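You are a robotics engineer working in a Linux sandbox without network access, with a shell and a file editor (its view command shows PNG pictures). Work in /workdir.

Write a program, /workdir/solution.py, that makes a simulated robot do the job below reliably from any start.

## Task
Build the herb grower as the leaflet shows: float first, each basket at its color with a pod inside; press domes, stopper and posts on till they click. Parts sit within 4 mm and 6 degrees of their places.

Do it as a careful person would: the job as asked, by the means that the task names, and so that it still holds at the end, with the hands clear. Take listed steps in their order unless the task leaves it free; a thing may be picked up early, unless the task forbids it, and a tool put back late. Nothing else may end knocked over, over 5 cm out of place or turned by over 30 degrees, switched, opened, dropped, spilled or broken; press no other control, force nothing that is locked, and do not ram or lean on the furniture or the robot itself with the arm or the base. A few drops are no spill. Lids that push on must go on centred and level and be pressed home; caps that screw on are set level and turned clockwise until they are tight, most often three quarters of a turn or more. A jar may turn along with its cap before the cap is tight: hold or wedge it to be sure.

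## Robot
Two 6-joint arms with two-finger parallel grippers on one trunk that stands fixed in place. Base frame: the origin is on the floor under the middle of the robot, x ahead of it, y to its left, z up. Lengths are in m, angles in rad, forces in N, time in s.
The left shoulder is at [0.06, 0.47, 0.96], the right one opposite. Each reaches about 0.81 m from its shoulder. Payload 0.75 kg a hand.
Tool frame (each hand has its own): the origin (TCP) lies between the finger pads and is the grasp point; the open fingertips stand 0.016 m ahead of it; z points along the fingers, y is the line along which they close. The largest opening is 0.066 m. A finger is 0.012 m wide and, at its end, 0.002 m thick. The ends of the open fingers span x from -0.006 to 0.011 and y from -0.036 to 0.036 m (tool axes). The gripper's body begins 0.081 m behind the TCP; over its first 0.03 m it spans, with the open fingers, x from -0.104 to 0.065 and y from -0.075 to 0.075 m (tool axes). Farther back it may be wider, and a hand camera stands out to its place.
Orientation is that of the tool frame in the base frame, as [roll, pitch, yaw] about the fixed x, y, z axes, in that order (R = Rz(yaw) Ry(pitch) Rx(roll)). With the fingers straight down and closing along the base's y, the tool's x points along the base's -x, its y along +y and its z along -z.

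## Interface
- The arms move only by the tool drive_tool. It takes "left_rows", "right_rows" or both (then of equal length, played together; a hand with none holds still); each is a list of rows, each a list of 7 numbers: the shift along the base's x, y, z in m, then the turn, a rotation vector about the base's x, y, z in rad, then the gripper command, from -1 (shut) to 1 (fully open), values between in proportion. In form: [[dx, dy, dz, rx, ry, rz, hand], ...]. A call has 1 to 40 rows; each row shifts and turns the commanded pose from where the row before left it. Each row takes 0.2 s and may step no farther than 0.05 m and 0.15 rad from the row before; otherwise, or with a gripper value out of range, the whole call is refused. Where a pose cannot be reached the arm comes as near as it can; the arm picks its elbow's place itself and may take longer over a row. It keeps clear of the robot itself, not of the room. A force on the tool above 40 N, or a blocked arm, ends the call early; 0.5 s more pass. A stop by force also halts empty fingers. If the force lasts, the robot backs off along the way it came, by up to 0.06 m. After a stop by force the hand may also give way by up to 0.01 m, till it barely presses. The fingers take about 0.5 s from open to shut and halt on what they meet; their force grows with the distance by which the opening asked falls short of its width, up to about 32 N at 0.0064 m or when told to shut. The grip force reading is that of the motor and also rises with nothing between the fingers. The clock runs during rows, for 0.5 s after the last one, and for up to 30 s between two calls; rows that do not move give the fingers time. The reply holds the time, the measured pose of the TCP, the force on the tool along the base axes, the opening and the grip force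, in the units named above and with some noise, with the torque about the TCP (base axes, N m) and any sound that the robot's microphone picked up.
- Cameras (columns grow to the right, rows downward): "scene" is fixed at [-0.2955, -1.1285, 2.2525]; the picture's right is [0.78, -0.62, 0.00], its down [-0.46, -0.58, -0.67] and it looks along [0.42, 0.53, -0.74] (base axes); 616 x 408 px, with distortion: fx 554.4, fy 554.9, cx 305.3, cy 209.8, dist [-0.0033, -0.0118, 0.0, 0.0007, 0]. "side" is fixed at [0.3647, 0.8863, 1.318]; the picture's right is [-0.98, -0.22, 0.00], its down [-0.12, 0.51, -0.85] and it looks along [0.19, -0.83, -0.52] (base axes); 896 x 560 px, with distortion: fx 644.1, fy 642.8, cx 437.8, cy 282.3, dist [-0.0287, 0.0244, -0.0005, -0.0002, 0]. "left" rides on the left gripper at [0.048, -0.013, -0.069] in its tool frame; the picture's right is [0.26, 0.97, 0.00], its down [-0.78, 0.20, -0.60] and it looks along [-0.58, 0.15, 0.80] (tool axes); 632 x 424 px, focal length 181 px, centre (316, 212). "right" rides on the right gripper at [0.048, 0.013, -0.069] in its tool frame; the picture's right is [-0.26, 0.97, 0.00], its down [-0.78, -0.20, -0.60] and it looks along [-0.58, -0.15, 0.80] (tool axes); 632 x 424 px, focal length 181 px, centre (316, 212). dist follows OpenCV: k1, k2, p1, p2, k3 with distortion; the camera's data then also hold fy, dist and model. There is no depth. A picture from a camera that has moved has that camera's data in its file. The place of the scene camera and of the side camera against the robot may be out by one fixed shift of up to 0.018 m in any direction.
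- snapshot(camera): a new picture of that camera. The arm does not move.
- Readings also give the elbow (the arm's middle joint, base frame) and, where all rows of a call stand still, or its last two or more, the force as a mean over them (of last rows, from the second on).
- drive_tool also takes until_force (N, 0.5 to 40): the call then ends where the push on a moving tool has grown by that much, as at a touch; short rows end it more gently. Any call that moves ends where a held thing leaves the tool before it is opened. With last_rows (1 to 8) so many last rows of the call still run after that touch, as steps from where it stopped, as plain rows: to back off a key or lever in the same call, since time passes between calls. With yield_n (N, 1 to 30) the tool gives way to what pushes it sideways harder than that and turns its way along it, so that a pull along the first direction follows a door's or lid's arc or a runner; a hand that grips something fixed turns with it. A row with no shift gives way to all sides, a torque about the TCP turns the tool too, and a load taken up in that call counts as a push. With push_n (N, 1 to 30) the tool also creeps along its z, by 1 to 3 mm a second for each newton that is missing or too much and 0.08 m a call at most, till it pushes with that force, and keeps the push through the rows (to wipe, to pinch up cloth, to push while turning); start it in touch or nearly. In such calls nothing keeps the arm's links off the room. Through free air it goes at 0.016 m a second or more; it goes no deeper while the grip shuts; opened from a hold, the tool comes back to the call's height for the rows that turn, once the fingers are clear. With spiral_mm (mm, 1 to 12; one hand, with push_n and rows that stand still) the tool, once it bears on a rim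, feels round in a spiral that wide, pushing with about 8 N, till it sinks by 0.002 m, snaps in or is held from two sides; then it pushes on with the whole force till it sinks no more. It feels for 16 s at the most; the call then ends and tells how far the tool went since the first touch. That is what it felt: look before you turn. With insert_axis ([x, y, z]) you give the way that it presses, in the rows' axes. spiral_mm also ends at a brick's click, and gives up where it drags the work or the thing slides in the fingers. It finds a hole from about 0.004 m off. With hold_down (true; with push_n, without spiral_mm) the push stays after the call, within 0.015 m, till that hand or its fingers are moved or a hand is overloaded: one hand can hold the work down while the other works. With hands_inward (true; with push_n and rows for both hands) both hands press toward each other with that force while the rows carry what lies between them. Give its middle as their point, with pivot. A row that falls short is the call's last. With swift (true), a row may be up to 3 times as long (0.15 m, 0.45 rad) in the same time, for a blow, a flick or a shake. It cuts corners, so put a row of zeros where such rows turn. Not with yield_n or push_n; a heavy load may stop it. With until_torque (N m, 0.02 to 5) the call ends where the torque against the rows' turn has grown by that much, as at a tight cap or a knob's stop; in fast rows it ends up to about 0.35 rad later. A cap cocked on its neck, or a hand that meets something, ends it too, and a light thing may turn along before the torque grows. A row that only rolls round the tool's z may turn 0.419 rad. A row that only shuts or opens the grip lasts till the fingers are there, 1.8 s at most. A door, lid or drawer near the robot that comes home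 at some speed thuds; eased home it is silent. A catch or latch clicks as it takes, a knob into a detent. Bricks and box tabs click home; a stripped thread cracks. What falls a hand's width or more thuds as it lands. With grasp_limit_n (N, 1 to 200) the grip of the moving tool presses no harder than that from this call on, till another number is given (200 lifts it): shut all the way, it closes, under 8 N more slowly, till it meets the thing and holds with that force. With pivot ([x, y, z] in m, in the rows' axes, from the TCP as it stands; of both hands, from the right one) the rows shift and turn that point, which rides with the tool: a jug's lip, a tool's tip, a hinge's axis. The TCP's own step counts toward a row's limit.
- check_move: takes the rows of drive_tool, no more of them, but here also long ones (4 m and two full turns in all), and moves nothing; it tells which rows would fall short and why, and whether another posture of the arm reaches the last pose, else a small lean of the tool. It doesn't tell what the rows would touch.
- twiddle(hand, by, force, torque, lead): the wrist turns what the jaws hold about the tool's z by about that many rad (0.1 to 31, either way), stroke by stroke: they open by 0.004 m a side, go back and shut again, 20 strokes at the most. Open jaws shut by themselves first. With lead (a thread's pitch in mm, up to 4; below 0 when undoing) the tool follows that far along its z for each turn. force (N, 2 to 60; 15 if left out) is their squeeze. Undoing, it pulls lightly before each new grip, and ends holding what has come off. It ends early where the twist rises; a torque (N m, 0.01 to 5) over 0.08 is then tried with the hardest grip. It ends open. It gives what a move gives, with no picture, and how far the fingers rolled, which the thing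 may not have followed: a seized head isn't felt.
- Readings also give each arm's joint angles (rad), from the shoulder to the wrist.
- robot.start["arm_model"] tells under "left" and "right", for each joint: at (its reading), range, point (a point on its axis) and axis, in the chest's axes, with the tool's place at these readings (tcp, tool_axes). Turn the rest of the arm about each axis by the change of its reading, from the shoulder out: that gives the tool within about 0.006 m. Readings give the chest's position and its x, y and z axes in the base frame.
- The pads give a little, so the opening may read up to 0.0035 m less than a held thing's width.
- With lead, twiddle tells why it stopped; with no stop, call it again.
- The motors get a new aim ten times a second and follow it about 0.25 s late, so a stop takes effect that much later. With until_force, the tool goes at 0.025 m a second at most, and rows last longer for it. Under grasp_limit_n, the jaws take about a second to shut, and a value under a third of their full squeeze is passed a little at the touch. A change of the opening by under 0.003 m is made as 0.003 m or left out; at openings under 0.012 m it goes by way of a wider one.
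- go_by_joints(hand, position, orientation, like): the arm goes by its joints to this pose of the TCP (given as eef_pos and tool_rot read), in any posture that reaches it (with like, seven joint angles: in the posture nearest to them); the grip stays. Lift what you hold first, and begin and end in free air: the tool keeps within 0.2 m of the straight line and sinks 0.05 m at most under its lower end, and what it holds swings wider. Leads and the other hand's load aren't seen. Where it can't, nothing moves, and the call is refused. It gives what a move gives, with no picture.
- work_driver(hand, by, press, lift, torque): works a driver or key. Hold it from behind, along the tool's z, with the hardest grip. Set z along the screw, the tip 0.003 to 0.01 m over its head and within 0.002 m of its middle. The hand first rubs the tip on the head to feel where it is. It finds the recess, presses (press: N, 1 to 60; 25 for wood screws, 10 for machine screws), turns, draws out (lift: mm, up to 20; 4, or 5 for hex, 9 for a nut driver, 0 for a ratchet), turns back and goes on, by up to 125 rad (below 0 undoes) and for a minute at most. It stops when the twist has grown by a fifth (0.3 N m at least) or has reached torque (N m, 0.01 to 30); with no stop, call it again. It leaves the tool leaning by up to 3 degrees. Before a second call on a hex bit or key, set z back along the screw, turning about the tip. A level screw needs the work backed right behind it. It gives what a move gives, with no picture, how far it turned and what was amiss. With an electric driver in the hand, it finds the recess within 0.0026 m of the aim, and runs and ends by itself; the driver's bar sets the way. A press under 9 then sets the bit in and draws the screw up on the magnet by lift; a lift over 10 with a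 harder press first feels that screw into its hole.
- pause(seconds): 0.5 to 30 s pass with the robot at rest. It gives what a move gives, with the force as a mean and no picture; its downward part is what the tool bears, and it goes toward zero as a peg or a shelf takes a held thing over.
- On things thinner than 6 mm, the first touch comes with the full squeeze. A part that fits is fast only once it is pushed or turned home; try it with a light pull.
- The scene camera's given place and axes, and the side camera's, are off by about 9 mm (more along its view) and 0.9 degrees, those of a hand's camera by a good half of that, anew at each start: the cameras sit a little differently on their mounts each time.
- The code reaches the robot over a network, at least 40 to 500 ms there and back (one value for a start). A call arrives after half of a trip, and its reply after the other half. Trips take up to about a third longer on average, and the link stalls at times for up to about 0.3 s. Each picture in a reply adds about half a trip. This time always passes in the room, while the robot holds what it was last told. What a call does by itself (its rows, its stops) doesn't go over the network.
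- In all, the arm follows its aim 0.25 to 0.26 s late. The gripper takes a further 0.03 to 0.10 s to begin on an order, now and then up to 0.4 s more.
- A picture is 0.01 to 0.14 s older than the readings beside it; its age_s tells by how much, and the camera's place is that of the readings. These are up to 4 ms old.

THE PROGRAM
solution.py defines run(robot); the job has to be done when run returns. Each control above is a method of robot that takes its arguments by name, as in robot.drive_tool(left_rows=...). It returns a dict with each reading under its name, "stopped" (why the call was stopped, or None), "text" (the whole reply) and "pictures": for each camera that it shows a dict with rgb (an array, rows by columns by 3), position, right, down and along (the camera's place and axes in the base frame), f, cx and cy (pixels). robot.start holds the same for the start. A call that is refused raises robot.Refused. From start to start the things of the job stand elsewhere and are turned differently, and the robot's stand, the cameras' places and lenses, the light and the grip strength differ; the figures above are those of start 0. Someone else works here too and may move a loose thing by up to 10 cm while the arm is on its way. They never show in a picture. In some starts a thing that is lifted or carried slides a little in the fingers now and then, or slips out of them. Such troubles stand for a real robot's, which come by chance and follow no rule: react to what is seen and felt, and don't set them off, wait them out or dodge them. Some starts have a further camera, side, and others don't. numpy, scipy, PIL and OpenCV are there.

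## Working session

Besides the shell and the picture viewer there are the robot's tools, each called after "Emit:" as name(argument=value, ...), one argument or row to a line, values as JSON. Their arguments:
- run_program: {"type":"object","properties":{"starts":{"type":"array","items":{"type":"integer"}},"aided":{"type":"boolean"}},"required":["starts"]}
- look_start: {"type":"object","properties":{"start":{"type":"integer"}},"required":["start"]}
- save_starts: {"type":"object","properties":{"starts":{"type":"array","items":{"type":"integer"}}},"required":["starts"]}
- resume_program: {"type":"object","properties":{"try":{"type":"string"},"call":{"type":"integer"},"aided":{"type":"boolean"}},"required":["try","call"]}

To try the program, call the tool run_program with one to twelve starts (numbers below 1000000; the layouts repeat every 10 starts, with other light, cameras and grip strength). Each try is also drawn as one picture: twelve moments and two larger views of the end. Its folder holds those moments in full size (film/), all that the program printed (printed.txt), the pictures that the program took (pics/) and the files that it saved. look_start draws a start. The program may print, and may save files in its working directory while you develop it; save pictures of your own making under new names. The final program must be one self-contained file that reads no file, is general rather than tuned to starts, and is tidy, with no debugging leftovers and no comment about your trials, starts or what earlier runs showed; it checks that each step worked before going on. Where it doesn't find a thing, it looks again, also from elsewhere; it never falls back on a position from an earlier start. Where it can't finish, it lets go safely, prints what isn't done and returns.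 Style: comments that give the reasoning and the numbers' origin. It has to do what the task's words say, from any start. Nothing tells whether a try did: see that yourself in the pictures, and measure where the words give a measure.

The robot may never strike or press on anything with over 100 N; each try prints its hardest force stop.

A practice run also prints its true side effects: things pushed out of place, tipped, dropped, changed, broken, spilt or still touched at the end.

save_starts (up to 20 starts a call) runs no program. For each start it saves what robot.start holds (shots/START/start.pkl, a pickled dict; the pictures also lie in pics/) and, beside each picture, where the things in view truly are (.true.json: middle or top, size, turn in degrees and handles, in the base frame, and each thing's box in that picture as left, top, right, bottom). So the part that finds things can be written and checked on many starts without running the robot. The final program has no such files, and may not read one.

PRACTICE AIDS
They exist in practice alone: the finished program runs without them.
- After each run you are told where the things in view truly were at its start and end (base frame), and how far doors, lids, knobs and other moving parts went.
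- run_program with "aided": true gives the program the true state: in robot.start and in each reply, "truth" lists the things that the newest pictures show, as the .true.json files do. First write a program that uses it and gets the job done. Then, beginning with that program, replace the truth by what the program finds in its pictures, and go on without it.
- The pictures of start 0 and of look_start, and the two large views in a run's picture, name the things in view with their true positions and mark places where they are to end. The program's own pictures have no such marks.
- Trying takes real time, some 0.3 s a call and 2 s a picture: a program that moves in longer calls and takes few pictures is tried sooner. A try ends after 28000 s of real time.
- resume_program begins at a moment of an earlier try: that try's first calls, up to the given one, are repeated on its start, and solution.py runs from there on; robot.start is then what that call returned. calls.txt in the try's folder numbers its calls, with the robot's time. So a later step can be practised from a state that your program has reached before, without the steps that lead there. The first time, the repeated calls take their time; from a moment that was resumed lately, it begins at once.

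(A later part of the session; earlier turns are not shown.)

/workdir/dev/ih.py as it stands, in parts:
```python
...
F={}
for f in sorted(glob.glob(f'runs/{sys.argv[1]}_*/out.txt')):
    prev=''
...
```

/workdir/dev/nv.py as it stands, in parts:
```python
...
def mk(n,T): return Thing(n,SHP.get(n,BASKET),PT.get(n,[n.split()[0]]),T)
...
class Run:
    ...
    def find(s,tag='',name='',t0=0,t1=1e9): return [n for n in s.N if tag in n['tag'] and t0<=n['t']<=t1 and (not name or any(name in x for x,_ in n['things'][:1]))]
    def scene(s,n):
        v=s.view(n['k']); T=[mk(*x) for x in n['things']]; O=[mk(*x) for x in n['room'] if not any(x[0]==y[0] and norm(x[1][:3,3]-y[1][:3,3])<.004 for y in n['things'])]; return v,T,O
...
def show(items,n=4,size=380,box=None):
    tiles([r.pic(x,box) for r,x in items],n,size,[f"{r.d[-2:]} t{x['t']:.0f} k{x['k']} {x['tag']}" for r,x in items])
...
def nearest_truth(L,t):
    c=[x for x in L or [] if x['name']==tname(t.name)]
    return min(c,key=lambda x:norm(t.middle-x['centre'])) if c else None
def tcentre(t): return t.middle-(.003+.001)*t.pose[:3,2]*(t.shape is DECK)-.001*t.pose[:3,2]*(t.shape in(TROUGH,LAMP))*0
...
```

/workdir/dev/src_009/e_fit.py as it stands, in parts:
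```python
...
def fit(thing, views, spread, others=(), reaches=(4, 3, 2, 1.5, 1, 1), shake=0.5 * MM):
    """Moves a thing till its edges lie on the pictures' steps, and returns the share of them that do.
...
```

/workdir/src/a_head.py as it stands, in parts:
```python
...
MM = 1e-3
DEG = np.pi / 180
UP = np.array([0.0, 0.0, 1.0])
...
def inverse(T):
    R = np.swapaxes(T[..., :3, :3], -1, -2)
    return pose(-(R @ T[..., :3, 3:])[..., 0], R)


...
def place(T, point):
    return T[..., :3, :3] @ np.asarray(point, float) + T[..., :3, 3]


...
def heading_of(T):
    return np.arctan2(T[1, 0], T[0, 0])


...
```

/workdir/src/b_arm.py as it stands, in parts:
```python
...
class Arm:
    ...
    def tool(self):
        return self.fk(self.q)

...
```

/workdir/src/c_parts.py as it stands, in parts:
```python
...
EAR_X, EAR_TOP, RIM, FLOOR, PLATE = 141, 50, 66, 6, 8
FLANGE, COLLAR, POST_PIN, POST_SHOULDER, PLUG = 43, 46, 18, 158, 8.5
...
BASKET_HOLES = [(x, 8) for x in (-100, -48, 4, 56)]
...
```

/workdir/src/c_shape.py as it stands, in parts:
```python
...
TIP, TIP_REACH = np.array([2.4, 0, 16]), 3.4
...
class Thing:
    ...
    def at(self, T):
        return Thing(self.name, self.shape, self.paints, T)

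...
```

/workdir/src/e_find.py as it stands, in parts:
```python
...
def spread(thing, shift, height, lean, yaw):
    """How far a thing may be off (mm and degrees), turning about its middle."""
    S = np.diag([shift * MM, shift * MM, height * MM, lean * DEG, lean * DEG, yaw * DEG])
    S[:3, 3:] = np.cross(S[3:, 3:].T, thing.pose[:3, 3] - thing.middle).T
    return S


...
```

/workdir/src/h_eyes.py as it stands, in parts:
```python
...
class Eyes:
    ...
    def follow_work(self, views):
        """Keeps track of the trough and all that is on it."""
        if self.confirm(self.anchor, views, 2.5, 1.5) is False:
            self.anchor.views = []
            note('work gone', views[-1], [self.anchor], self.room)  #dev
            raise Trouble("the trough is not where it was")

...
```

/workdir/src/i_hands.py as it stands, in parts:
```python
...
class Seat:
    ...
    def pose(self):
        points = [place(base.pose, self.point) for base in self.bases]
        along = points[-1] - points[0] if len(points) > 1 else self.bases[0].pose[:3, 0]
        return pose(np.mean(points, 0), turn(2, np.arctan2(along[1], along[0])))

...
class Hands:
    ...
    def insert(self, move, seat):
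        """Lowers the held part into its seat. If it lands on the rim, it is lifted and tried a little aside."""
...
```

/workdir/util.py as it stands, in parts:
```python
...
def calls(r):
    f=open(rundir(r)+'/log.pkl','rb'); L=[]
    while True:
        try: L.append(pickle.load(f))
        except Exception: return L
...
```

View /workdir/v/a.png

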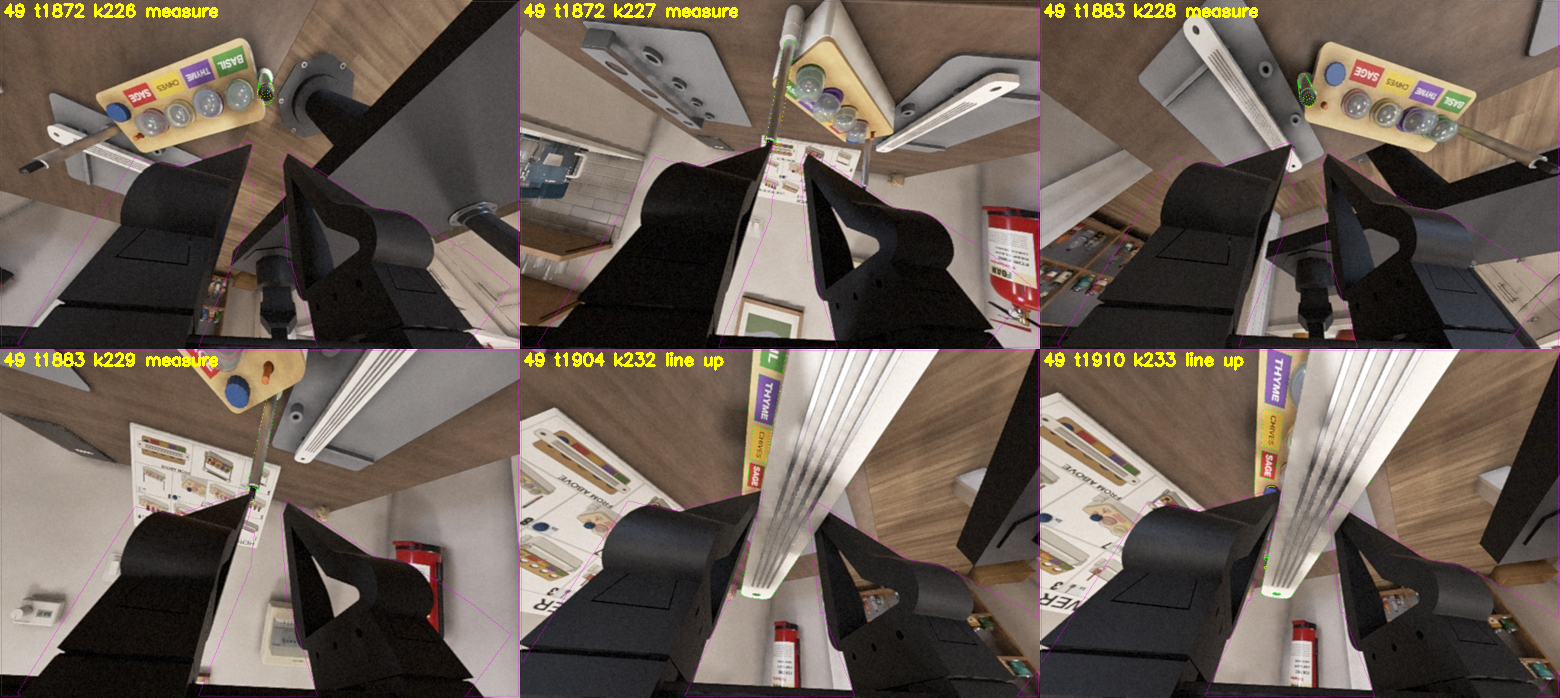

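```bash
cd /workdir; cat src/c_view.py | sed -n 1,123p; sed -n '/^def ranked/,$p' src/e_find.py
```

```text
# ---------------------------------------------------------------- pictures

# A finger's blade and its root, as fitted to their outline in the hand camera's pictures: corners
# in tool x, y beyond the pad, and tool z.
FINGER = [np.array(corners) * MM for corners in (
    [(x, y, 16.8) for x in (-1.7, 9) for y in (-1, 2.7)] + [(-22, 3.5, -42), (23, 2, -32), (19, 24.5, -35)],
    [(-20, 4, -42), (-16, 11, -91), (39, 3, -66), (19, -1, -36), (24, 12, -43), (22.5, 34, -40), (36, 12, -68), (-14, 47, -72)])]

# Colours as measured in pictures, against the camera's white: the logarithms of red/green, of
# blue/green and of the brightness, then how far each varies with the shading.
PAINTS = {"white": (0.0, -0.01, -0.15, 0.035, 0.035, 0.2), "grey": (-0.015, 0.045, -0.72, 0.03, 0.03, 0.3),
          "clear": (-0.09, 0.04, -0.5, 0.03, 0.03, 0.2), "table": (0.155, -0.135, -1.0, 0.045, 0.045, 0.25),
          "peat": (0.28, -0.22, -1.4, 0.05, 0.05, 0.35), "bamboo": (0.14, -0.34, -0.31, 0.05, 0.07, 0.15),
          "cork": (0.27, -0.38, -0.7, 0.06, 0.07, 0.3), "orange": (0.68, -0.65, -1.06, 0.15, 0.15, 0.3),
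          "green": (-0.48, -0.62, -1.4, 0.18, 0.25, 0.6), "purple": (0.3, 0.65, -1.25, 0.13, 0.22, 0.6),
          "yellow": (0.22, -0.9, -0.9, 0.11, 0.25, 0.55), "red": (1.0, -0.03, -1.45, 0.33, 0.12, 0.6),
          "blue": (-0.42, 0.45, -1.15, 0.12, 0.12, 0.55), "other": (0.0, 0.0, -1.5, 0.6, 0.6, 1.2)}


def hue_of(rgb):
    shade = np.log(np.asarray(rgb, np.float32) + 8)
    return shade @ np.float32([[1, 0, 1 / 3], [-1, -1, 1 / 3], [0, 1, 1 / 3]])


class View:
    """A hand camera's picture, with the joint readings that it was taken at."""

    def __init__(self, arm, picture, read):
        self.arm, self.read, self.opening = arm, read, arm.opening
        self.rgb = np.ascontiguousarray(picture["rgb"][..., :3])
        self.f, self.centre = picture["f"], np.array([picture["cx"], picture["cy"]]) - 0.5
        self.labels = self.labelled = None
        self.update()

    def tone(self):
        """On a log scale a step counts the same in light and shade. Colour counts double, as the
        clear domes differ from the tray in little else."""
        shade = np.log(self.rgb.astype(np.float32) + 30)
        return 2 * shade - shade.mean(-1, keepdims=True)

    def update(self):
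        self.tool = self.arm.fk(self.read + self.arm.errors[:6])
        self.camera = self.arm.camera_at(self.read, self.arm.errors)
        self.eye = self.camera[:3, 3]
        self.clear = np.zeros(self.rgb.shape[:2], np.uint8)
        self.clear[2:-2, 2:-2] = 1
        for piece, side in itertools.product(FINGER, (1, -1)):
            corners = (piece + [0, self.opening / 2, 0]) * [1, side, 1]
            pixels = np.clip(self.project(carry(self.tool, corners))[0], -2e4, 2e4)
            cv2.fillConvexPoly(self.clear, cv2.convexHull(np.int32(pixels)), 0)

    def shows(self, paints):
        """Whether each pixel's likeliest paint is one of these."""
        if self.labelled is not self.arm.white:
            hue = hue_of(cv2.GaussianBlur(self.rgb, (3, 3), 0)) - self.arm.white
            costs = [cv2.transform(np.square(hue - np.float32(p[:3])), 0.5 / np.square([p[3:]])) + np.float32(np.log(p[3:]).sum())
                     for p in PAINTS.values()]
            self.labels, self.labelled = np.argmin(costs, 0).astype(np.uint8), self.arm.white
            self.labels[(self.rgb.min(-1) > 215) & (self.rgb.max(-1) > 250)] = list(PAINTS).index("white")
        return np.isin(list(PAINTS), paints)[self.labels]

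    def project(self, points):
        """Pixels and depths of points."""
        local = (points - self.eye) @ self.camera[:3, :3]
        depth = np.maximum(local[..., 2], 1e-6)
        return self.centre + self.f * local[..., :2] / depth[..., None], depth

    def rays(self, pixels):
        flat = (np.asarray(pixels, float) - self.centre) / self.f
        return unit(np.concatenate([flat, np.ones_like(flat[..., :1])], -1) @ self.camera[:3, :3].T)

    def at(self, image, pixels):
        """An image's nearest values at pixels; those outside it take the border's."""
        column = np.clip(pixels[..., 0] + 0.5, 0, image.shape[1] - 1).astype(int)
        return image[np.clip(pixels[..., 1] + 0.5, 0, image.shape[0] - 1).astype(int), column]

    def unhidden(self, points, things):
        """Which points no thing stands in front of."""
        steps = np.r_[np.arange(1, 30, 2), np.arange(30, 340, 4)] * MM
        toward, seen = unit(self.eye - points), np.ones(len(points), bool)
        for thing in things:
            # Most things are nowhere near the sight lines, and of the others only the box needs walking through.
            near = np.flatnonzero(seen & (norm(np.cross(thing.middle - points, toward)) < thing.shape.radius))
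            if len(near):
                start, along = carry(inverse(thing.pose), points[near]), toward[near] @ thing.pose[:3, :3] + 1e-12
                ends = np.sort((thing.shape.box[:, None] - start) / along, 0)
                enter, leave = np.maximum(ends[0].max(1), 0), np.minimum(ends[1].min(1), norm(self.eye - points[near]))
                far = enter[:, None] + steps[steps < (leave - enter).max()]
                ray, k = np.nonzero(far < leave[:, None])
                seen[near[ray[thing.shape.distance(start[ray] + far[ray, k, None] * along[ray]) < -0.3 * MM]]] = False
        return seen

    def edges(self, thing, others):
        """The thing's edges that this picture can show: their points, and the normals of the planes
        through them and the eye."""
        rows = thing.shape.edges(place(inverse(thing.pose), self.eye))
        points = carry(thing.pose, rows[:, :3])
        planes = np.cross(rows[:, 3:] @ thing.pose[:3, :3].T, unit(points - self.eye))
        pixels, depth = self.project(points)
        keep = (self.at(self.clear, pixels) > 0) & (depth > 0.03) & (norm(planes) > 0.2)
        keep[keep] = self.unhidden(points[keep], [other for other in others if other is not thing] + [thing] * (not thing.shape.clear))
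        return points[keep], unit(planes[keep])

    def steps_near(self, points, planes, reach):
        """Looks across each edge for a step in the picture, about reach pixels to either side.
        Returns how far off it is (pixels), how sure it is (0 to 1), and pixels per metre there."""
        pixels, depth = self.project(points)
        across = (planes @ self.camera[:3, :3])[:, :2]
        scale, across = self.f / depth / norm(across), unit(across)
        offsets = np.arange(-int(4 * reach + 4), int(4 * reach + 5)) / 2
        line = pixels[:, None] + offsets[:, None] * across[:, None]
        beside = (across[:, ::-1] * [1, -1])[:, None]
        tone = sum(cv2.remap(self.tone, np.float32(line + k * beside), None, cv2.INTER_LINEAR) for k in (-1, 0, 1)) / 3
        step = norm(tone[:, 3:] - tone[:, :-3]) * (self.at(self.clear, line[:, 3:]) & self.at(self.clear, line[:, :-3]))
        before, here, after, offsets = step[:, :-2], step[:, 1:-1], step[:, 2:], offsets[2:-3] + 0.25
        # Grain makes steps of about 0.03; from 0.1 on a step is surely an edge.
        sure = ((here > before) & (here >= after) & (before > 0) & (after > 0)) * here ** 2 / (here ** 2 + 0.07 ** 2)
        best = (sure * here ** 0.3 * np.exp(-0.5 * (offsets / reach) ** 2)).argmax(1)
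        before, here, after, sure = (a[np.arange(len(best)), best] for a in (before, here, after, sure))
        return offsets[best] + 0.25 * (after - before) / np.maximum(2 * here - before - after, 1e-6) * (sure > 0), sure, scale
def ranked(thing, poses, views, others):
    """The thing fitted from each of the poses, as (score, edges, paint, thing), the best first."""
    trials = []
    for T in poses:
        trial = thing.at(T)
        lying = trial.shape.round and 0.5 < lean_of(T) < 2.6
        loose = spread(trial, 5, 4, 4, 10) if lying else spread(trial, 6, 6, 3 if trial.shape.round else 0.5, 3)
        near = showing(trial, views)[:12]
        reaches = (4, 3, 2, 1.5, 1) if trial.shape.round else (6, 5, 4, 4, 3, 2, 1.5, 1)
        edges, paint = fit(trial, near, loose, others, reaches), likeness(trial, near, others)
        skin = carry(trial.pose, trial.shape.skin) + 4 * MM * UP          # clear of what it stands on
        # Where pictures leave it open, a thing is rather as it was than not, and rather not upside down.
        belief = 1.12 if T is thing.pose else 0.88 if lean_of(T) > 2.6 else 1
        if not any((other.distance(skin) < -2 * MM).mean() > 0.15
                   or other.shape is trial.shape and norm(other.middle - trial.middle) < 14 * MM for other in others):
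            trials.append((belief * edges * (paint + 0.2), edges, paint, trial))
    return sorted(trials, key=lambda trial: -trial[0])


def slid_along(trials, views, others):
    """A long thing's long edges fit wherever it is along them, so the best trial is also tried
    slid either way, unless nearly all its edges were found."""
    if not trials or trials[0][3].shape.round or trials[0][1] > 0.8:
        return trials
    best = trials[0][3]
    poses = [best.pose @ pose([side * far * MM, 0, 0]) for far in (12, 25, 38, 51) for side in (1, -1)]
    return sorted(trials + ranked(best, poses, views, others), key=lambda trial: -trial[0])


def leaflet_guesses(views, table):
    """Poses of the leaning card at which it is white just inside its foot and sides, and not just outside."""
    x, y, yaw = (a.ravel() for a in np.meshgrid(np.arange(0.6, 1, 0.012), np.arange(-0.3, 0.45, 0.024), np.arange(-42, 43, 6) * DEG))
    poses = pose(np.c_[x, y, 0 * x + table], turn(2, yaw) @ turn(1, -61 * DEG))
    rim = [[(inward, y, 0) for y in np.linspace(-180, 180, 9)]
           + [(x, side * (211 - inward), 0) for x in (40, 110, 180) for side in (1, -1)] for inward in (12, -12)]
    inside, outside = (votes(views, ["white"], carry(poses, np.array(points) * MM)).mean(1) for points in rim)
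    return poses[np.argsort(outside - inside)[:3]]
```

```bash
cd /workdir; cat > /tmp/a.py <<'E'
import sys; sys.path.insert(0,'dev')
from nv import *
for s in (40,41,46,48,49,50,51):
    r=Run(f'010_start{s}')
    t0=[int(l.split()[0]) for l in open(r.d+'/out.txt') if '===== lamp' in l][0]
    ns=[n for n in r.find('measure','post',t0)][:4]
    print('==',s,len(ns))
    sc=[r.scene(n) for n in ns]; views=[x[0] for x in sc]; O=sc[-1][2]+sc[-1][1]
    deck=[o for o in O if o.name=='deck'][0]; tr=[o for o in O if o.name=='trough'][0]
    e=fit(deck,views,spread(deck,2.5,2,.3,1),[o for o in O if o is not deck]); e2=fit(tr,views,spread(tr,2.5,2,.3,1),[o for o in O if o is not tr])
    print(' deck in trough',round(e,2),round(e2,2),(inverse(tr.pose)@deck.pose)[:3,3]*1000,round((heading_of(deck.pose)-heading_of(tr.pose))/DEG,2))
    for p in [o for o in O if o.name=='post']:
        loc=inverse(tr.pose)@p.pose; sx=np.sign(loc[0,3])
        print(' belief foot',loc[:3,3]*1000,'top',place(loc,[0,0,.17])*1000)
        for vs in [views[:2],views[2:],views]:
            q=p.at(tr.pose@pose(np.array([sx*EAR_X,0,EAR_TOP-POST_PIN])*MM))
            S=np.diag([.4*MM,.4*MM,2*MM,1.5*DEG,1.5*DEG,0]); e=fit(q,vs,S,[o for o in O if o is not p],shake=.3*MM)
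            loc=inverse(tr.pose)@q.pose; print('    ',round(e,2),'foot',loc[:3,3]*1000,'top',place(loc,[0,0,.17])*1000)
E
python /tmp/a.py
```

```text
== 40 4
 deck in trough 0.95 0.87 [ 0.8  0.3 65.1] -0.15
 belief foot [-139.2    0.3   31.4] top [-141.1   -1.   201.3]
     0.82 foot [-140.3    0.1   32. ] top [-142.    -1.3  202. ]
     0.73 foot [-141.    -0.1   31.4] top [-141.6   -1.9  201.4]
     0.82 foot [-140.2    0.    31.8] top [-141.8   -1.6  201.8]
 belief foot [141.1   0.8  33.2] top [141.    0.7 203.2]
     0.78 foot [141.    0.2  31.9] top [141.1   0.4 201.9]
     0.81 foot [141.    0.3  33.3] top [140.8   0.5 203.3]
     0.8 foot [140.9   0.3  33.3] top [140.8   0.5 203.3]
== 41 4
 deck in trough 0.97 0.93 [ 0.6 -0.4 66.3] 0.21
 belief foot [-141.1   -0.5   32.3] top [-140.9    0.   202.3]
     0.9 foot [-140.7   -0.1   32.3] top [-140.4    0.3  202.3]
     0.88 foot [-141.     0.1   31.5] top [-140.5    0.   201.5]
     0.93 foot [-140.6   -0.1   32. ] top [-140.3    0.2  202. ]
 belief foot [139.4   3.9  31.6] top [141.8   1.9 201.5]
     0.79 foot [141.    0.1  32. ] top [142.7   2.5 202. ]
     0.9 foot [140.9   0.1  31. ] top [142.3   2.  201. ]
     0.91 foot [140.9   0.2  30.9] top [142.4   2.1 200.9]
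== 46 4
 deck in trough 0.93 0.9 [-0.3 -0.5 66.7] -0.38
 belief foot [-140.6    0.7   30.9] top [-142.    -0.1  200.9]
     0.91 foot [-140.8    0.1   30.6] top [-142.1   -0.5  200.6]
     0.88 foot [-141.1   -0.1   32.7] top [-143.7    0.4  202.7]
     0.91 foot [-140.9   -0.1   31.9] top [-142.2   -0.6  201.9]
 belief foot [140.9  -0.   33.2] top [139.8   0.3 203.1]
     0.82 foot [141.1  -0.3  33.9] top [144.1   0.2 203.9]
     0.86 foot [140.9   0.   33.6] top [140.    0.5 203.6]
     0.85 foot [140.9  -0.2  34.4] top [140.1  -0.4 204.4]
== 48 4
 deck in trough 0.94 0.91 [-0.5  0.3 66.6] 0.11
 belief foot [-140.     0.2   32.5] top [-142.3    1.2  202.5]
     0.81 foot [-140.8    0.2   32.8] top [-142.8    1.   202.7]
     0.72 foot [-141.     0.1   32.6] top [-143.2    1.   202.6]
     0.79 foot [-140.8    0.2   32.8] top [-142.8    1.1  202.8]
 belief foot [140.   -0.4  32.7] top [137.2  -1.4 202.7]
     0.0 foot [141.  -0.  32.] top [141.  -0. 202.]
     0.74 foot [140.3  -0.   33.2] top [139.5  -2.2 203.2]
     0.74 foot [140.3  -0.   33.2] top [139.5  -2.2 203.2]
== 49 4
 deck in trough 0.93 0.84 [ 1.1  0.5 64.2] -0.01
 belief foot [-140.2   -0.7   32.2] top [-137.9    2.4  202.2]
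     0.84 foot [-140.5    0.    32.2] top [-140.8    1.3  202.2]
     0.81 foot [-141.    -0.4   31.1] top [-135.7   -0.1  201. ]
     0.84 foot [-140.5   -0.    31.9] top [-140.2    0.2  201.9]
 belief foot [148.   -3.2  31.4] top [141.3   0.6 201.2]
     0.7 foot [140.9   0.2  32.1] top [138.4  -0.  202.1]
     0.78 foot [140.9   0.   31.8] top [142.2   0.7 201.8]
     0.78 foot [140.8   0.2  30.9] top [142.1   0.2 200.9]
== 50 4
 deck in trough 0.93 0.78 [-0.2  1.  66. ] 0.22
 belief foot [-140.     0.8   32.6] top [-141.2    0.8  202.6]
     0.81 foot [-140.7    0.1   33.1] top [-141.6    0.1  203.1]
     0.57 foot [-141.    -0.1   32.1] top [-137.1    1.   202. ]
     0.79 foot [-140.7    0.1   32.8] top [-141.6    0.   202.8]
 belief foot [142.7   3.1  30.9] top [142.9   3.1 200.9]
     0.53 foot [141.    0.2  34.4] top [137.7  -2.3 204.3]
     0.46 foot [140.4   0.3  31.9] top [140.   -1.1 201.9]
     0.53 foot [140.4   0.4  33.2] top [138.2  -1.7 203.1]
== 51 4
 deck in trough 0.95 0.91 [ 0.6  0.2 65.8] -0.31
 belief foot [-140.5    0.8   32.1] top [-140.5   -1.5  202.1]
     0.9 foot [-140.7    0.4   32.8] top [-140.7   -1.7  202.8]
     0.0 foot [-141.    0.   32.] top [-141.    0.  202.]
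     0.9 foot [-140.7    0.4   32.8] top [-140.7   -1.7  202.8]
 belief foot [139.1   2.   33. ] top [139.2   2.7 203. ]
     0.65 foot [141.   -0.3  33.9] top [143.9   2.6 203.9]
     0.78 foot [141.    0.   32.8] top [138.9   2.5 202.7]
     0.77 foot [141.   -0.1  32.8] top [139.2   2.3 202.7]
```

```bash
cd /workdir; cat > dev/dk.py <<'E'
# deck attempts: true offset at 'above' and outcome
import sys,re,glob; sys.path.insert(0,'/workdir'); import util, numpy as np
name=sys.argv[2] if len(sys.argv)>2 else 'deck'; mx=int(sys.argv[3]) if len(sys.argv)>3 else 4
for d in sorted(glob.glob(f'/workdir/runs/{sys.argv[1]}_start*')):
    L=util.calls(d); T={}; t=0
    for nm,kw,rep in L:
        t=rep.get('time_s',t)
        if rep.get('truth'): T[round(t)]=rep['truth']
    def rel(t):
        tr=T.get(t,[]); A=[x for x in tr if name in x['name']]; B=[x for x in tr if 'trough' in x['name']]
        if not(A and B): return '?'
        a,b=A[0],B[0]; y=np.radians(b['yaw']); v=np.subtract(a['centre'],b['centre'])*1000; c,s=np.cos(y),np.sin(y)
        return f"{c*v[0]+s*v[1]:.1f},{-s*v[0]+c*v[1]:.1f},{v[2]:.0f},y{(a['yaw']-b['yaw']+90)%180-90:.0f},t{a['tilt']}"
    on=False; out=[]
    for l in open(d+'/out.txt'):
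        if '=====' in l: on=name in l
        if not on: continue
        m=re.match(r'(\d+) (above|short|seated\?|TROUBLE|rub) ?(.*)',l)
        if m:
            t=int(m[1])
            if m[2]=='above': out.append(f"| {rel(t)}")
            elif m[2]=='short': out[-1]+=f" >{float(m[3].split()[0]):.1f} ({rel(t)})"
            elif out: out[-1]+=' '+m[2][:4]+re.sub(' +',' ',m[3][-22:])
    print(d[-2:],len(out),' '.join(out[:mx]))
E
python dev/dk.py 010 deck 4
```

```text
40 1 | 0.9,-0.4,70,y0,t0 >0.0 (-0.4,-0.9,34,y0,t0) seat [-0. 0.1 -0.1] 0.44
41 9 | 3.2,-0.1,65,y0,t1 >4.3 (1.9,-0.7,37,y0,t1) | 2.8,-1.1,67,y0,t1 >4.8 (1.5,-1.7,38,y0,t3) | 3.7,-1.4,65,y0,t1 >6.2 (3.4,-2.4,39,y0,t3) | 3.9,1.7,65,y1,t1 >13.4 (6.3,-0.3,49,y0,t7)
42 0 
43 75 | 1.4,0.1,66,y0,t1 >4.2 (0.8,-0.6,34,y0,t0) | 4.3,-1.0,64,y0,t1 >18.5 (4.2,0.4,50,y0,t7) | 4.2,0.4,69,y0,t5 >3.5 (2.1,0.9,37,y0,t1) | 3.2,3.8,69,y0,t3 >13.0 (4.0,3.2,49,y1,t7)
44 1 | 0.5,0.9,67,y0,t0 >2.3 (-0.0,0.0,34,y0,t0) seat [-0.1 0.3 0.4] 0.51
45 37 | 2.2,-0.5,64,y0,t1 >8.9 (2.7,1.7,39,y0,t0) | 3.6,-0.4,64,y0,t1 >25.6 (3.6,-0.4,56,y0,t3) | 5.0,-0.3,62,y0,t5 >19.4 (5.6,0.5,50,y1,t7) | 6.2,2.7,66,y0,t5 >17.6 (4.7,2.5,50,y0,t7)
46 9 | 0.7,0.7,67,y1,t1 >1.7 (0.7,0.7,34,y0,t0) seat [-2.4 1.6 3.4] 0.18 | 2.2,0.6,60,y1,t4 >8.9 (0.7,0.7,37,y1,t3) | 2.1,-0.8,61,y0,t0 >5.7 (3.0,2.7,39,y0,t3) | 1.6,2.8,71,y0,t1 >4.7 (-0.4,5.0,37,y0,t3)
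47 78 | 2.7,-0.9,66,y0,t0 >4.5 (1.3,-0.5,37,y0,t1) | 3.1,0.4,64,y0,t0 >6.2 (3.1,0.4,37,y0,t1) | 4.4,-2.3,65,y0,t0 >6.2 (4.0,-1.4,37,y0,t1) | 3.6,1.8,62,y0,t0 >25.8 (5.8,1.7,55,y0,t4)
48 2 | -0.0,0.0,67,y0,t2 >3.2 (-0.0,0.0,34,y0,t0) | 1.9,-1.2,66,y1,t0 >1.2 (1.0,-0.1,34,y1,t0) seat [-0.6 -1. 1.2] 0.19
49 1 | -0.7,0.7,67,y1,t1 >1.4 (0.0,0.0,34,y1,t0) seat [-0.7 1.4 0. ] 0.21
50 2 | 1.3,0.5,70,y0,t1 >3.3 (0.5,-1.3,38,y1,t2) | -0.9,-1.8,70,y0,t0 >0.9 (-0.4,-0.9,37,y1,t2) seat [-0.1 2.1 1.1] 0.31
51 4 | 1.0,0.0,67,y0,t1 >5.2 (1.0,1.0,36,y0,t1) | 3.0,1.1,65,y0,t1 >4.7 (3.0,0.1,37,y0,t1) | 0.0,-1.0,67,y-1,t0 >3.5 (1.0,0.0,38,y0,t2) | 2.9,3.1,68,y0,t0 >2.2 (1.0,1.0,34,y-1,t0) seateck [0.6 0.1 0.7] 0.44
```

```bash
cd /workdir; cat > /tmp/a.py <<'E'
import sys; sys.path.insert(0,'dev')
from nv import *
for s in (40,41,43,44,45,46,47,48,49,50,51):
    r=Run(f'010_start{s}')
    ns=r.find('line up','deck')[:3]; out=[]
    for n in ns:
        v,T,O=r.scene(n); d,tr=T[0],T[1]
        tip=place(inverse(d.pose)@v.tool,(TIP-7*UP)*MM)*1000
        web=min([x+26 for x,y in BASKET_HOLES[:3]],key=lambda x:abs(x-tip[0]))
        L=r.P[n['k']]['truth']; a,b=nearest_truth(L,d),nearest_truth(L,tr)
        R=tr.pose[:3,:3]; e=(R.T@((tcentre(d)-a['centre'])-(tcentre(tr)-b['centre'])))*1000 if a and b else 0
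        cam=R.T@v.tool[:3,0]
        out.append(f"web{web} tip-web {tip[0]-web:.1f},{tip[1]-8:.1f} yaw {(np.degrees(np.arctan2(*(d.pose[:3,:3].T@v.tool[:3,1])[1::-1]))+90)%180-90:.1f} err {e} camy {cam[1]:.0f}")
    print(s,' | '.join(out))
r=Run('010_start47'); r2=Run('010_start45')
show([(r,n) for n in r.find('line up','deck')[:2]]+[(r2,n) for n in r2.find('line up','deck')[:2]],2,780)
E
python /tmp/a.py
```

```text
40 web-22 tip-web -0.5,-0.1 yaw 0.2 err [ 0.   0.2 -0. ] camy 1
41 web-22 tip-web -0.1,0.3 yaw -0.3 err [-1.9  0.8  1.9] camy 1 | web-22 tip-web -0.4,0.6 yaw -0.2 err [-3.4  0.   1.1] camy 1 | web-22 tip-web -0.3,0.3 yaw -0.1 err [-4.2  0.   2. ] camy 1
43 web-22 tip-web -0.3,0.3 yaw 0.1 err [-2.3  0.4  3.5] camy 1 | web-22 tip-web -0.2,-0.1 yaw 0.1 err [-3.9  0.5  3.7] camy 1 | web-22 tip-web -0.8,1.3 yaw 0.4 err [-4.3 -1.7 -0.8] camy 1
44 web-22 tip-web -0.1,1.8 yaw -0.2 err [-0.9 -0.2  2.3] camy 1
45 web-22 tip-web 0.2,1.0 yaw -0.0 err [-2.5 -0.3  3.9] camy 1 | web-22 tip-web 0.1,0.9 yaw -0.0 err [-4.5  0.3  3.4] camy 1 | web-22 tip-web 0.1,1.4 yaw 0.3 err [-5.6 -0.5  7.1] camy 1
46 web-22 tip-web 0.0,0.1 yaw -0.1 err [-1.3 -0.   1.1] camy -1 | web-22 tip-web -0.1,-0.8 yaw -0.2 err [-1.4 -2.   1.8] camy -1 | web-22 tip-web 0.1,-1.0 yaw -0.3 err [-2.  -0.6  2.3] camy -1
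47 web-22 tip-web -0.1,0.7 yaw -0.1 err [-2.  -0.2  2.7] camy 1 | web-22 tip-web -0.1,0.5 yaw -0.1 err [-3.3  0.3  3.7] camy 1 | web-22 tip-web -1.1,0.2 yaw -0.2 err [-2.6  0.1  4.2] camy 1
48 web-22 tip-web 0.3,0.1 yaw 0.1 err [-1.   0.4  2.2] camy 1 | web-22 tip-web -0.0,0.1 yaw -0.0 err [-0.7  0.7  2. ] camy 1
49 web-22 tip-web -0.3,1.6 yaw -0.0 err [0.5 0.2 1.1] camy 1
50 web-22 tip-web -0.0,0.1 yaw -0.0 err [-1.   0.5 -1.8] camy 1 | web-22 tip-web -0.1,-0.0 yaw -0.0 err [ 0.8  1.4 -2.6] camy 1
51 web-22 tip-web -0.0,0.1 yaw 0.2 err [-0.9 -0.  -0.3] camy 1 | web-22 tip-web -0.2,-0.3 yaw 0.0 err [-2.9  0.1  1.8] camy 1 | web-22 tip-web -0.3,0.1 yaw 0.0 err [-1.6 -0.6  0.2] camy 1
```

View /workdir/v/a.png

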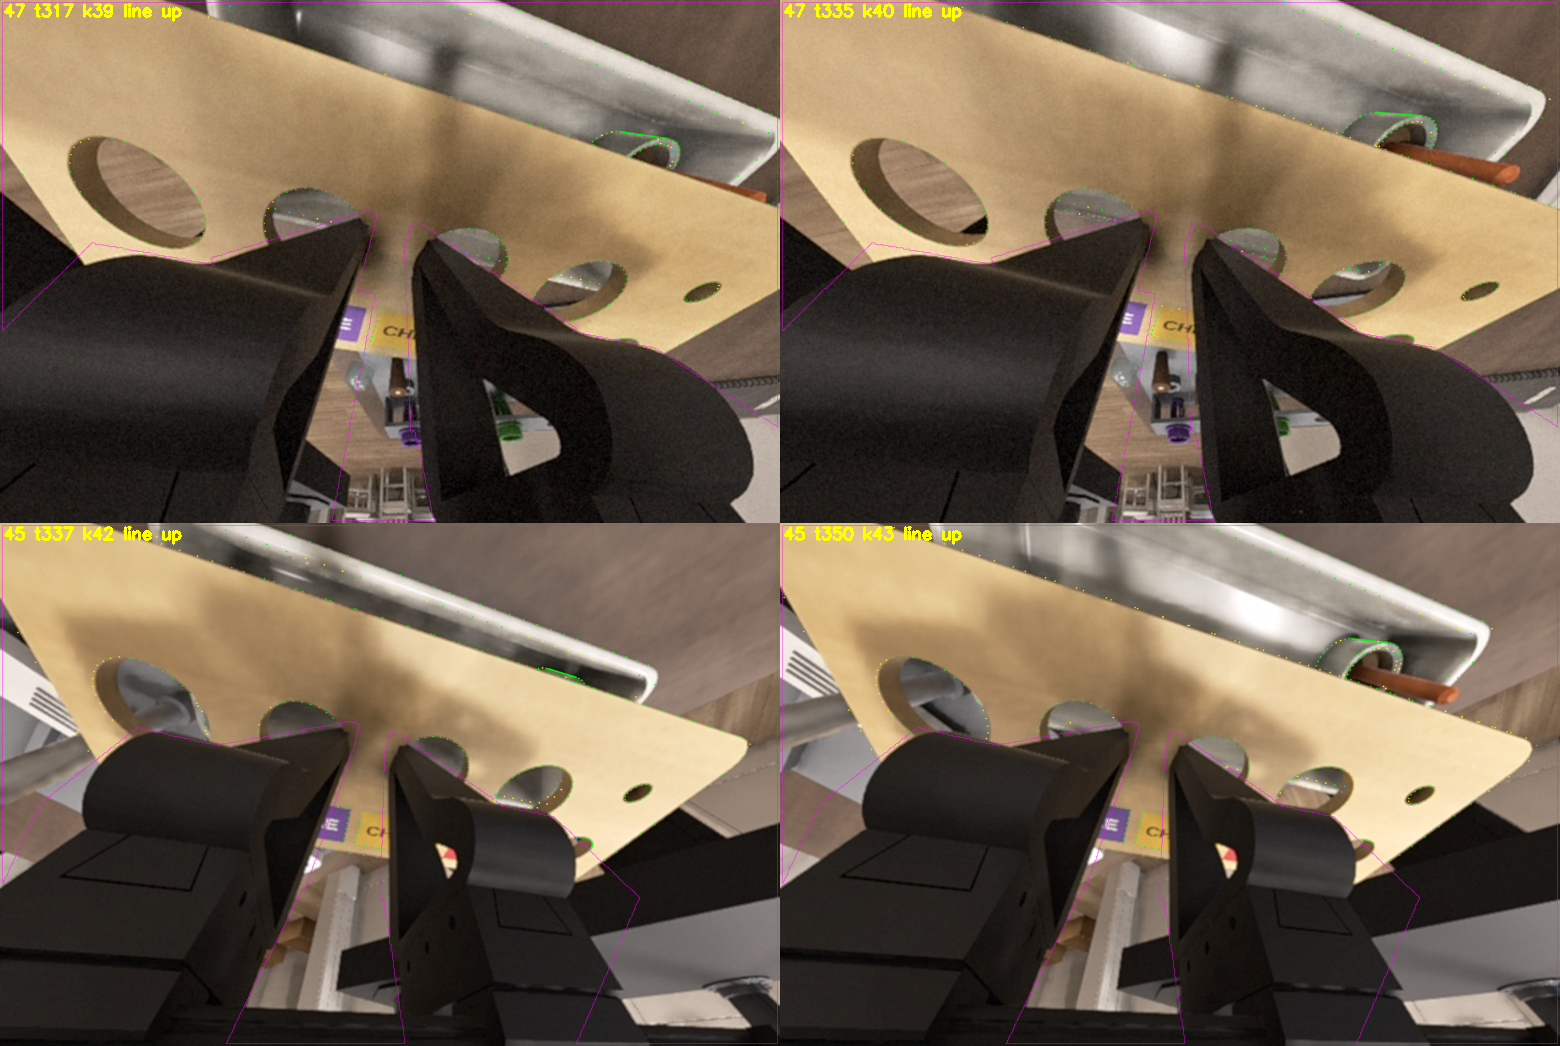

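```bash
cd /workdir; cat > /tmp/a.py <<'E'
import sys; sys.path.insert(0,'dev')
from nv import *
E={}
for s in (40,41,43,44,45,46,47,48,49,50,51):
    r=Run(f'010_start{s}')
    n=r.find('line up','deck')[0]; h=[x for x in r.find('held','deck') if x['t']<=n['t']][-1]
    v,T,O=r.scene(n); d=T[0]; tr0=[mk(*x) for x in h['room'] if x[0]=='trough'][0]
    # truth is best at the 'above' moment too, but use this picture's
    L=r.P[n['k']]['truth']; a,b=nearest_truth(L,d),nearest_truth(L,tr0); R=tr0.pose[:3,:3]
    def err(tr): return (R.T@((tcentre(d)-a['centre'])-(tcentre(tr)-b['centre'])))*1000
    out={'none':err(tr0)}
    for nm,(sh,hz) in dict(now=(2.5,1.5),z5=(2.5,.5),z1=(2.5,.1),s1=(1,.3)).items():
        t=tr0.at(tr0.pose); fit(t,[v],spread(t,sh,hz,0,1),O+[d]); out[nm]=err(t)
    print(s,*[f'{k} {x}' for k,x in out.items()])
    for k,x in out.items(): E.setdefault(k,[]).append(x)
for k,x in E.items(): print(k,np.mean(x,0),np.std(x,0))
E
python /tmp/a.py
```

```text
40 none [-0.   0.  -0.5] now [-0.1  0.   0. ] z5 [ 0.1  0.1 -0.4] z1 [ 0.2  0.1 -0.5] s1 [ 0.   0.1 -0.5]
41 none [0.1 1.6 1.7] now [-1.6  0.6  1.7] z5 [-2.   0.5  1.9] z1 [-2.   0.5  1.8] s1 [-0.8  1.   1.6]
43 none [-0.2  2.1  3.9] now [-2.4  0.4  3.4] z5 [-1.9  0.5  4.1] z1 [-1.3  0.6  3.9] s1 [-0.7  1.6  4. ]
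44 none [-0.5 -1.3  1.1] now [-1.3 -0.3  2.5] z5 [-0.7 -0.   1.2] z1 [-0.7 -0.   1.1] s1 [-0.7 -0.4  1.1]
45 none [-1.2 -0.5  3.2] now [-1.5  0.1  3.8] z5 [-1.6  0.1  3.3] z1 [-1.6  0.1  3.2] s1 [-1.4 -0.1  3.3]
46 none [-1.4  0.   2. ] now [-1.  -0.1  1. ] z5 [-1.7 -0.6  1.9] z1 [-1.8 -0.6  2. ] s1 [-1.6 -0.3  1.9]
47 none [-0.   0.4  1. ] now [-1.9 -0.2  2.7] z5 [-0.6  0.1  1.3] z1 [-0.5  0.1  1. ] s1 [-0.4  0.2  1.1]
48 none [-1.  -0.3  2.7] now [-1.1  0.4  2.3] z5 [-1.4  0.4  2.8] z1 [-1.4  0.4  2.7] s1 [-1.2  0.3  2.7]
49 none [0.4 0.3 1.2] now [0.5 0.2 1.1] z5 [0.5 0.2 1.2] z1 [0.5 0.2 1.2] s1 [0.5 0.2 1.2]
50 none [-0.4 -0.2  0.3] now [-1.3  0.4 -1.9] z5 [0.  0.1 0.1] z1 [0.1 0.1 0.3] s1 [-0.1 -0.   0.3]
51 none [-0.6 -0.7  0.5] now [-1.3  0.1  0.1] z5 [-1.   0.   0.3] z1 [-0.9  0.   0.4] s1 [-1.2 -0.2  0.5]
none [-0.5  0.1  1.6] [0.6 0.9 1.3]
now [-1.2  0.2  1.5] [0.8 0.3 1.6]
z5 [-0.9  0.1  1.6] [0.8 0.3 1.3]
z1 [-0.9  0.1  1.6] [0.8 0.3 1.3]
s1 [-0.7  0.2  1.6] [0.6 0.6 1.3]
```

```bash
cd /workdir; cut -c1-150 runs/010_start42/out.txt | grep -v '^\S* *\[' | sed -n '/=====/,$p' | head -50; echo; grep -v '^\S* *\[' runs/010_start50/out.txt | sed -n '/===== lamp/,$p' | cut -c1-130 | head -24
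```

```text
96 ===== float
131 locate trough 0.87 0.46 lean 1.45 [573.9   5.1 772.7] [ 0.2 -0.  -2.3]
131 pull? worst inf 3.5 [-100.   20.    0.    0.    0.   30.]
131 pinch right 1.95 -42.56 [ 49.8 -52.2  62.5]
136 confirm trough 0.82 0.2 [ 0.6  0.4 -0.7] [0.  0.  0.3]
138 down [ 0.3  0.8  0.  -0.3  0.9 -1.2] tilt 20.0
140 shut trough 5.9 5.5 32.4 [ 1.6  0.1 -0.1  2.2 -2.4 -0.3]
157 locate trough 0.71 0.67 lean 1.13 [497.6   4.7 772.9] [ 0.3 -0.8  0.9]
157 pull? worst inf 5.47 [ 80. 100.   0.   0.   0. -60.]
157 TROUBLE no hand reaches the trough
169 locate float 0.95 0.77 lean 0.43 [ 652.3 -189.1  789.6] [-1.6 -0.4  0.2]
169 confirm stopper 0.88 0.89 [-0.2  0.1  0. ] [ 0.   0.  -0.2]
169 confirm dome 0.71 0.84 [-2.2 -0.7  2.7] [0. 0. 0.]
169 confirm dome 0.65 0.72 [-0.5 -0.6 -0. ] [ 0.   0.  -0.2]
169 pick float right 5.55
172 confirm float 0.92 0.71 [-0.1 -0.2 -0. ] [0.  0.  0.4]
177 down [ 0.3 -0.7 -0.5 -0.2  2.6  3.4] tilt 45.0
179 shut float 6.6 7.4 21.7 [ 0.4 -1.2 -0.2 -0.9  1.6  0.7]
181 in hand float 0 0.93 0.67 first 0.93 0.67 [ 0.5 -0.2  0.2] [-0.3 -1.   0.3] w 6.6
181 place float right True 4.22
189 in hand float 0 0.94 0.71 first 0.94 0.71 [ 0.4 -0.2  0.1] [-0.3 -0.8  0.3] w 6.3
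189 confirm trough 0.41 0.2 [-0.1  1.7  0.6] [ 0.   0.  -0.3]
189 TROUBLE the trough is not where it was
206 locate trough 0.77 0.64 lean 0.85 [498.2   5.7 771.3] [ 0.6  1.  -1.6]
206 place float right True 4.33
212 in hand float 0 0.94 0.6 first 0.94 0.6 [ 0.4 -0.2  0.1] [-0.4 -0.7  0.4] w 6.3
212 confirm trough 0.48 0.2 [-0.4  1.5  0.9] [ 0.   0.  -0.5]
212 TROUBLE the trough is not where it was
229 locate trough 0.76 0.65 lean 0.82 [498.1   5.5 771.4] [-0.1 -0.2  0.1]
229 place float right True 4.31
235 in hand float 0 0.94 0.6 first 0.94 0.6 [ 0.4 -0.2  0.1] [-0.4 -0.8  0.4] w 6.3
235 confirm trough 0.43 0.2 [-0.4  1.7  0.6] [ 0.   0.  -0.3]
235 TROUBLE the trough is not where it was
252 locate trough 0.76 0.65 lean 0.87 [498.3   5.7 771.1] [ 0.2  0.2 -0.3]
252 place float right True 4.33
258 in hand float 0 0.93 0.67 first 0.93 0.67 [ 0.4 -0.1  0.1] [-0.3 -0.8  0.3] w 6.3
258 confirm trough 0.45 0.2 [0.1 1.9 0.6] [ 0.  0. -0.]
258 TROUBLE the trough is not where it was
275 locate trough 0.78 0.65 lean 0.83 [498.6   5.6 770.9] [ 0.3 -0.1 -0.1]
275 place float right True 4.34
281 in hand float 0 0.94 0.6 first 0.94 0.6 [ 0.4 -0.2  0.1] [-0.4 -0.8  0.4] w 6.3
281 confirm trough 0.45 0.2 [-0.8  1.5  0.8] [ 0.   0.  -0.3]
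281 TROUBLE the trough is not where it was
290 in hand float 0 0.94 0.71 first 0.94 0.71 [ 0.4 -0.3  0.1] [-0.4 -0.7  0.5] w 6.3
293 lower 3.0 3.72 [ 0.6  0.5  3.7  4.3 -5.8  1.1] [-6.3, -5.2, 5.1]
294 lower -2.5 -0.58 [ 1.4  1.5 -0.6  0.3 -5.3  5.7] [-9.8, -7.1, 5.2]
296 lower -6.0 -0.92 [  1.5   2.7  -0.9  -5.5 -17.4  15.9] [-1.2, -2.5, 8.1]
296 set down [  1.5   2.7  -0.9  -5.5 -17.4  15.9] [ 652.2 -189.3  747.6]
301 confirm float 0.91 0.71 [-1.2  1.  -0.2] [0.  0.  0.4]

2295 ===== lamp bar
2303 locate lamp bar 0.85 0.51 lean 0.58 [574.5 330.3 768.8] [ 0.2 -0.2  3.2]
2303 pick lamp bar left 1.67
2312 confirm deck 0.92 0.2 [0.5 1.1 0.9] [-0.  -0.   0.1]
2312 confirm post 0.8 0.3 [-0.1 -0.8  1.5] [ 0.2 -0.4 -0.3]
2312 pick lamp bar left 1.67
2325 confirm deck 0.9 0.2 [ 0.1  0.3 -0.1] [-0.   0.  -0.1]
2325 confirm post 0.46 0.3 [0.9 0.  0.8] [ 2.9 -0.7 -0.1]
2325 pick lamp bar left 1.67
2336 confirm deck 0.9 0.2 [-0.1 -0.1  0.1] [-0.  0. -0.]
2336 confirm post 0.45 0.3 [ 0.7 -0.3 -0.1] [ 3.  -0.8 -0. ]
2336 pick lamp bar left 1.67
2347 confirm deck 0.92 0.2 [ 0.2 -0.1  0.1] [ 0. -0.  0.]
2347 confirm post 0.48 0.3 [0.5 0.  0.2] [ 2.7 -0.1 -0. ]
2347 pick lamp bar left 1.67
2358 confirm deck 0.9 0.2 [-0.3  0.1  0. ] [-0.  0.  0.]
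2358 confirm post 0.46 0.3 [ 0.7 -0.1  0.4] [ 2.9 -0.7 -0.1]
2358 pick lamp bar left 1.67
2369 confirm deck 0.92 0.2 [ 0.1  0.2 -0.1] [ 0.  0. -0.]
2369 confirm post 0.55 0.3 [ 0.6 -1.7 -1.6] [ 1.8 -1.2  0. ]
2369 pick lamp bar left 1.67
2380 confirm deck 0.92 0.2 [ 0.2 -0.1 -0. ] [ 0. -0. -0.]
2380 confirm post 0.47 0.3 [ 0.9 -0.   0.7] [ 2.9 -0.3 -0.2]
2380 pick lamp bar left 1.67
```

```bash
cd /workdir; cat > /tmp/a.py <<'E'
import sys; sys.path.insert(0,'dev')
from nv import *
it=[]
r=Run('010_start42'); it+=[(r,r.find('hover','trough')[0]),(r,r.find('work gone')[0])]
for s in (41,43,45,49):
    r=Run(f'010_start{s}'); it+=[(r,n) for n in r.find('work gone')[:1]]
    print(s,[round(n['t']) for n in r.find('work gone')])
show(it,3,600)
E
python /tmp/a.py; python dev/tr.py 010_start42 131 157 trough 'large' 2>/dev/null | head -0; python - <<'E'
import sys; sys.path.insert(0,'/workdir'); import util
for nm,kw,rep in util.calls('/workdir/runs/010_start42'):
    if 136<rep.get('time_s',0)<160 and rep.get('truth'):
        t=[x for x in rep['truth'] if 'trough' in x['name']]
        print(rep['time_s'],rep['right_eef_pos'],rep['right_tool_rot'],t and (t[0]['centre'],t[0]['yaw']))
E
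for s in 41 43 45 49; do grep -B1 -A1 'trough is not' runs/010_start$s/out.txt | grep -v '^\S* *\[' | head -3|cut -c1-120; done
```

```text
41 [265]
43 [1012]
45 [463, 537, 607, 686]
49 []
138.3 [0.5011, -0.0005, 0.7987] [-3.096, 0.335, -2.267] ([0.572, 0.001, 0.773], -133.0)
139.9 [0.4998, 0.0002, 0.7988] [-3.098, 0.331, -2.267] ([0.572, 0.001, 0.773], -133.0)
146.6 [0.4292, -0.0314, 0.7988] [-3.117, 0.319, -1.824] ([0.496, 0.001, 0.773], -109.0)
148.2 [0.4285, -0.031, 0.7989] [-3.115, 0.319, -1.817] ([0.495, 0.001, 0.773], -109.0)
150.5 [0.43, -0.0295, 0.8541] [-3.113, 0.319, -1.82] ([0.495, 0.001, 0.773], -109.0)
153.7 [0.4046, -0.0587, 1.0042] [-3.084, 0.518, -2.57] ([0.495, 0.001, 0.773], -109.0)
156.7 [0.432, -0.0029, 0.9461] [-3.102, 0.555, -3.107] ([0.495, 0.001, 0.773], -109.0)
265 TROUBLE the trough is not where it was
273 locate trough 0.85 0.79 lean 0.84 [479.1 105.  770.7] [-2.6  2.4  3.7]
1012 TROUBLE the trough is not where it was
1017 in hand deck 0 0.62 0.23 first 0.62 0.23 [-0.2  1.3  3. ] [3.1 1.7 1. ] w 16.8
463 TROUBLE the trough is not where it was
480 in hand deck 0 0.36 0.42 first 0.36 0.42 [-0.7  0.2 -0.6] [-1.2 -1.4  0.3] w 15.3
--
147 TROUBLE the trough is not where it was
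158 locate trough 0.59 0.74 lean 0.47 [554.2  71.5 769.2] [ 60.  -17.3  -2.3]
```

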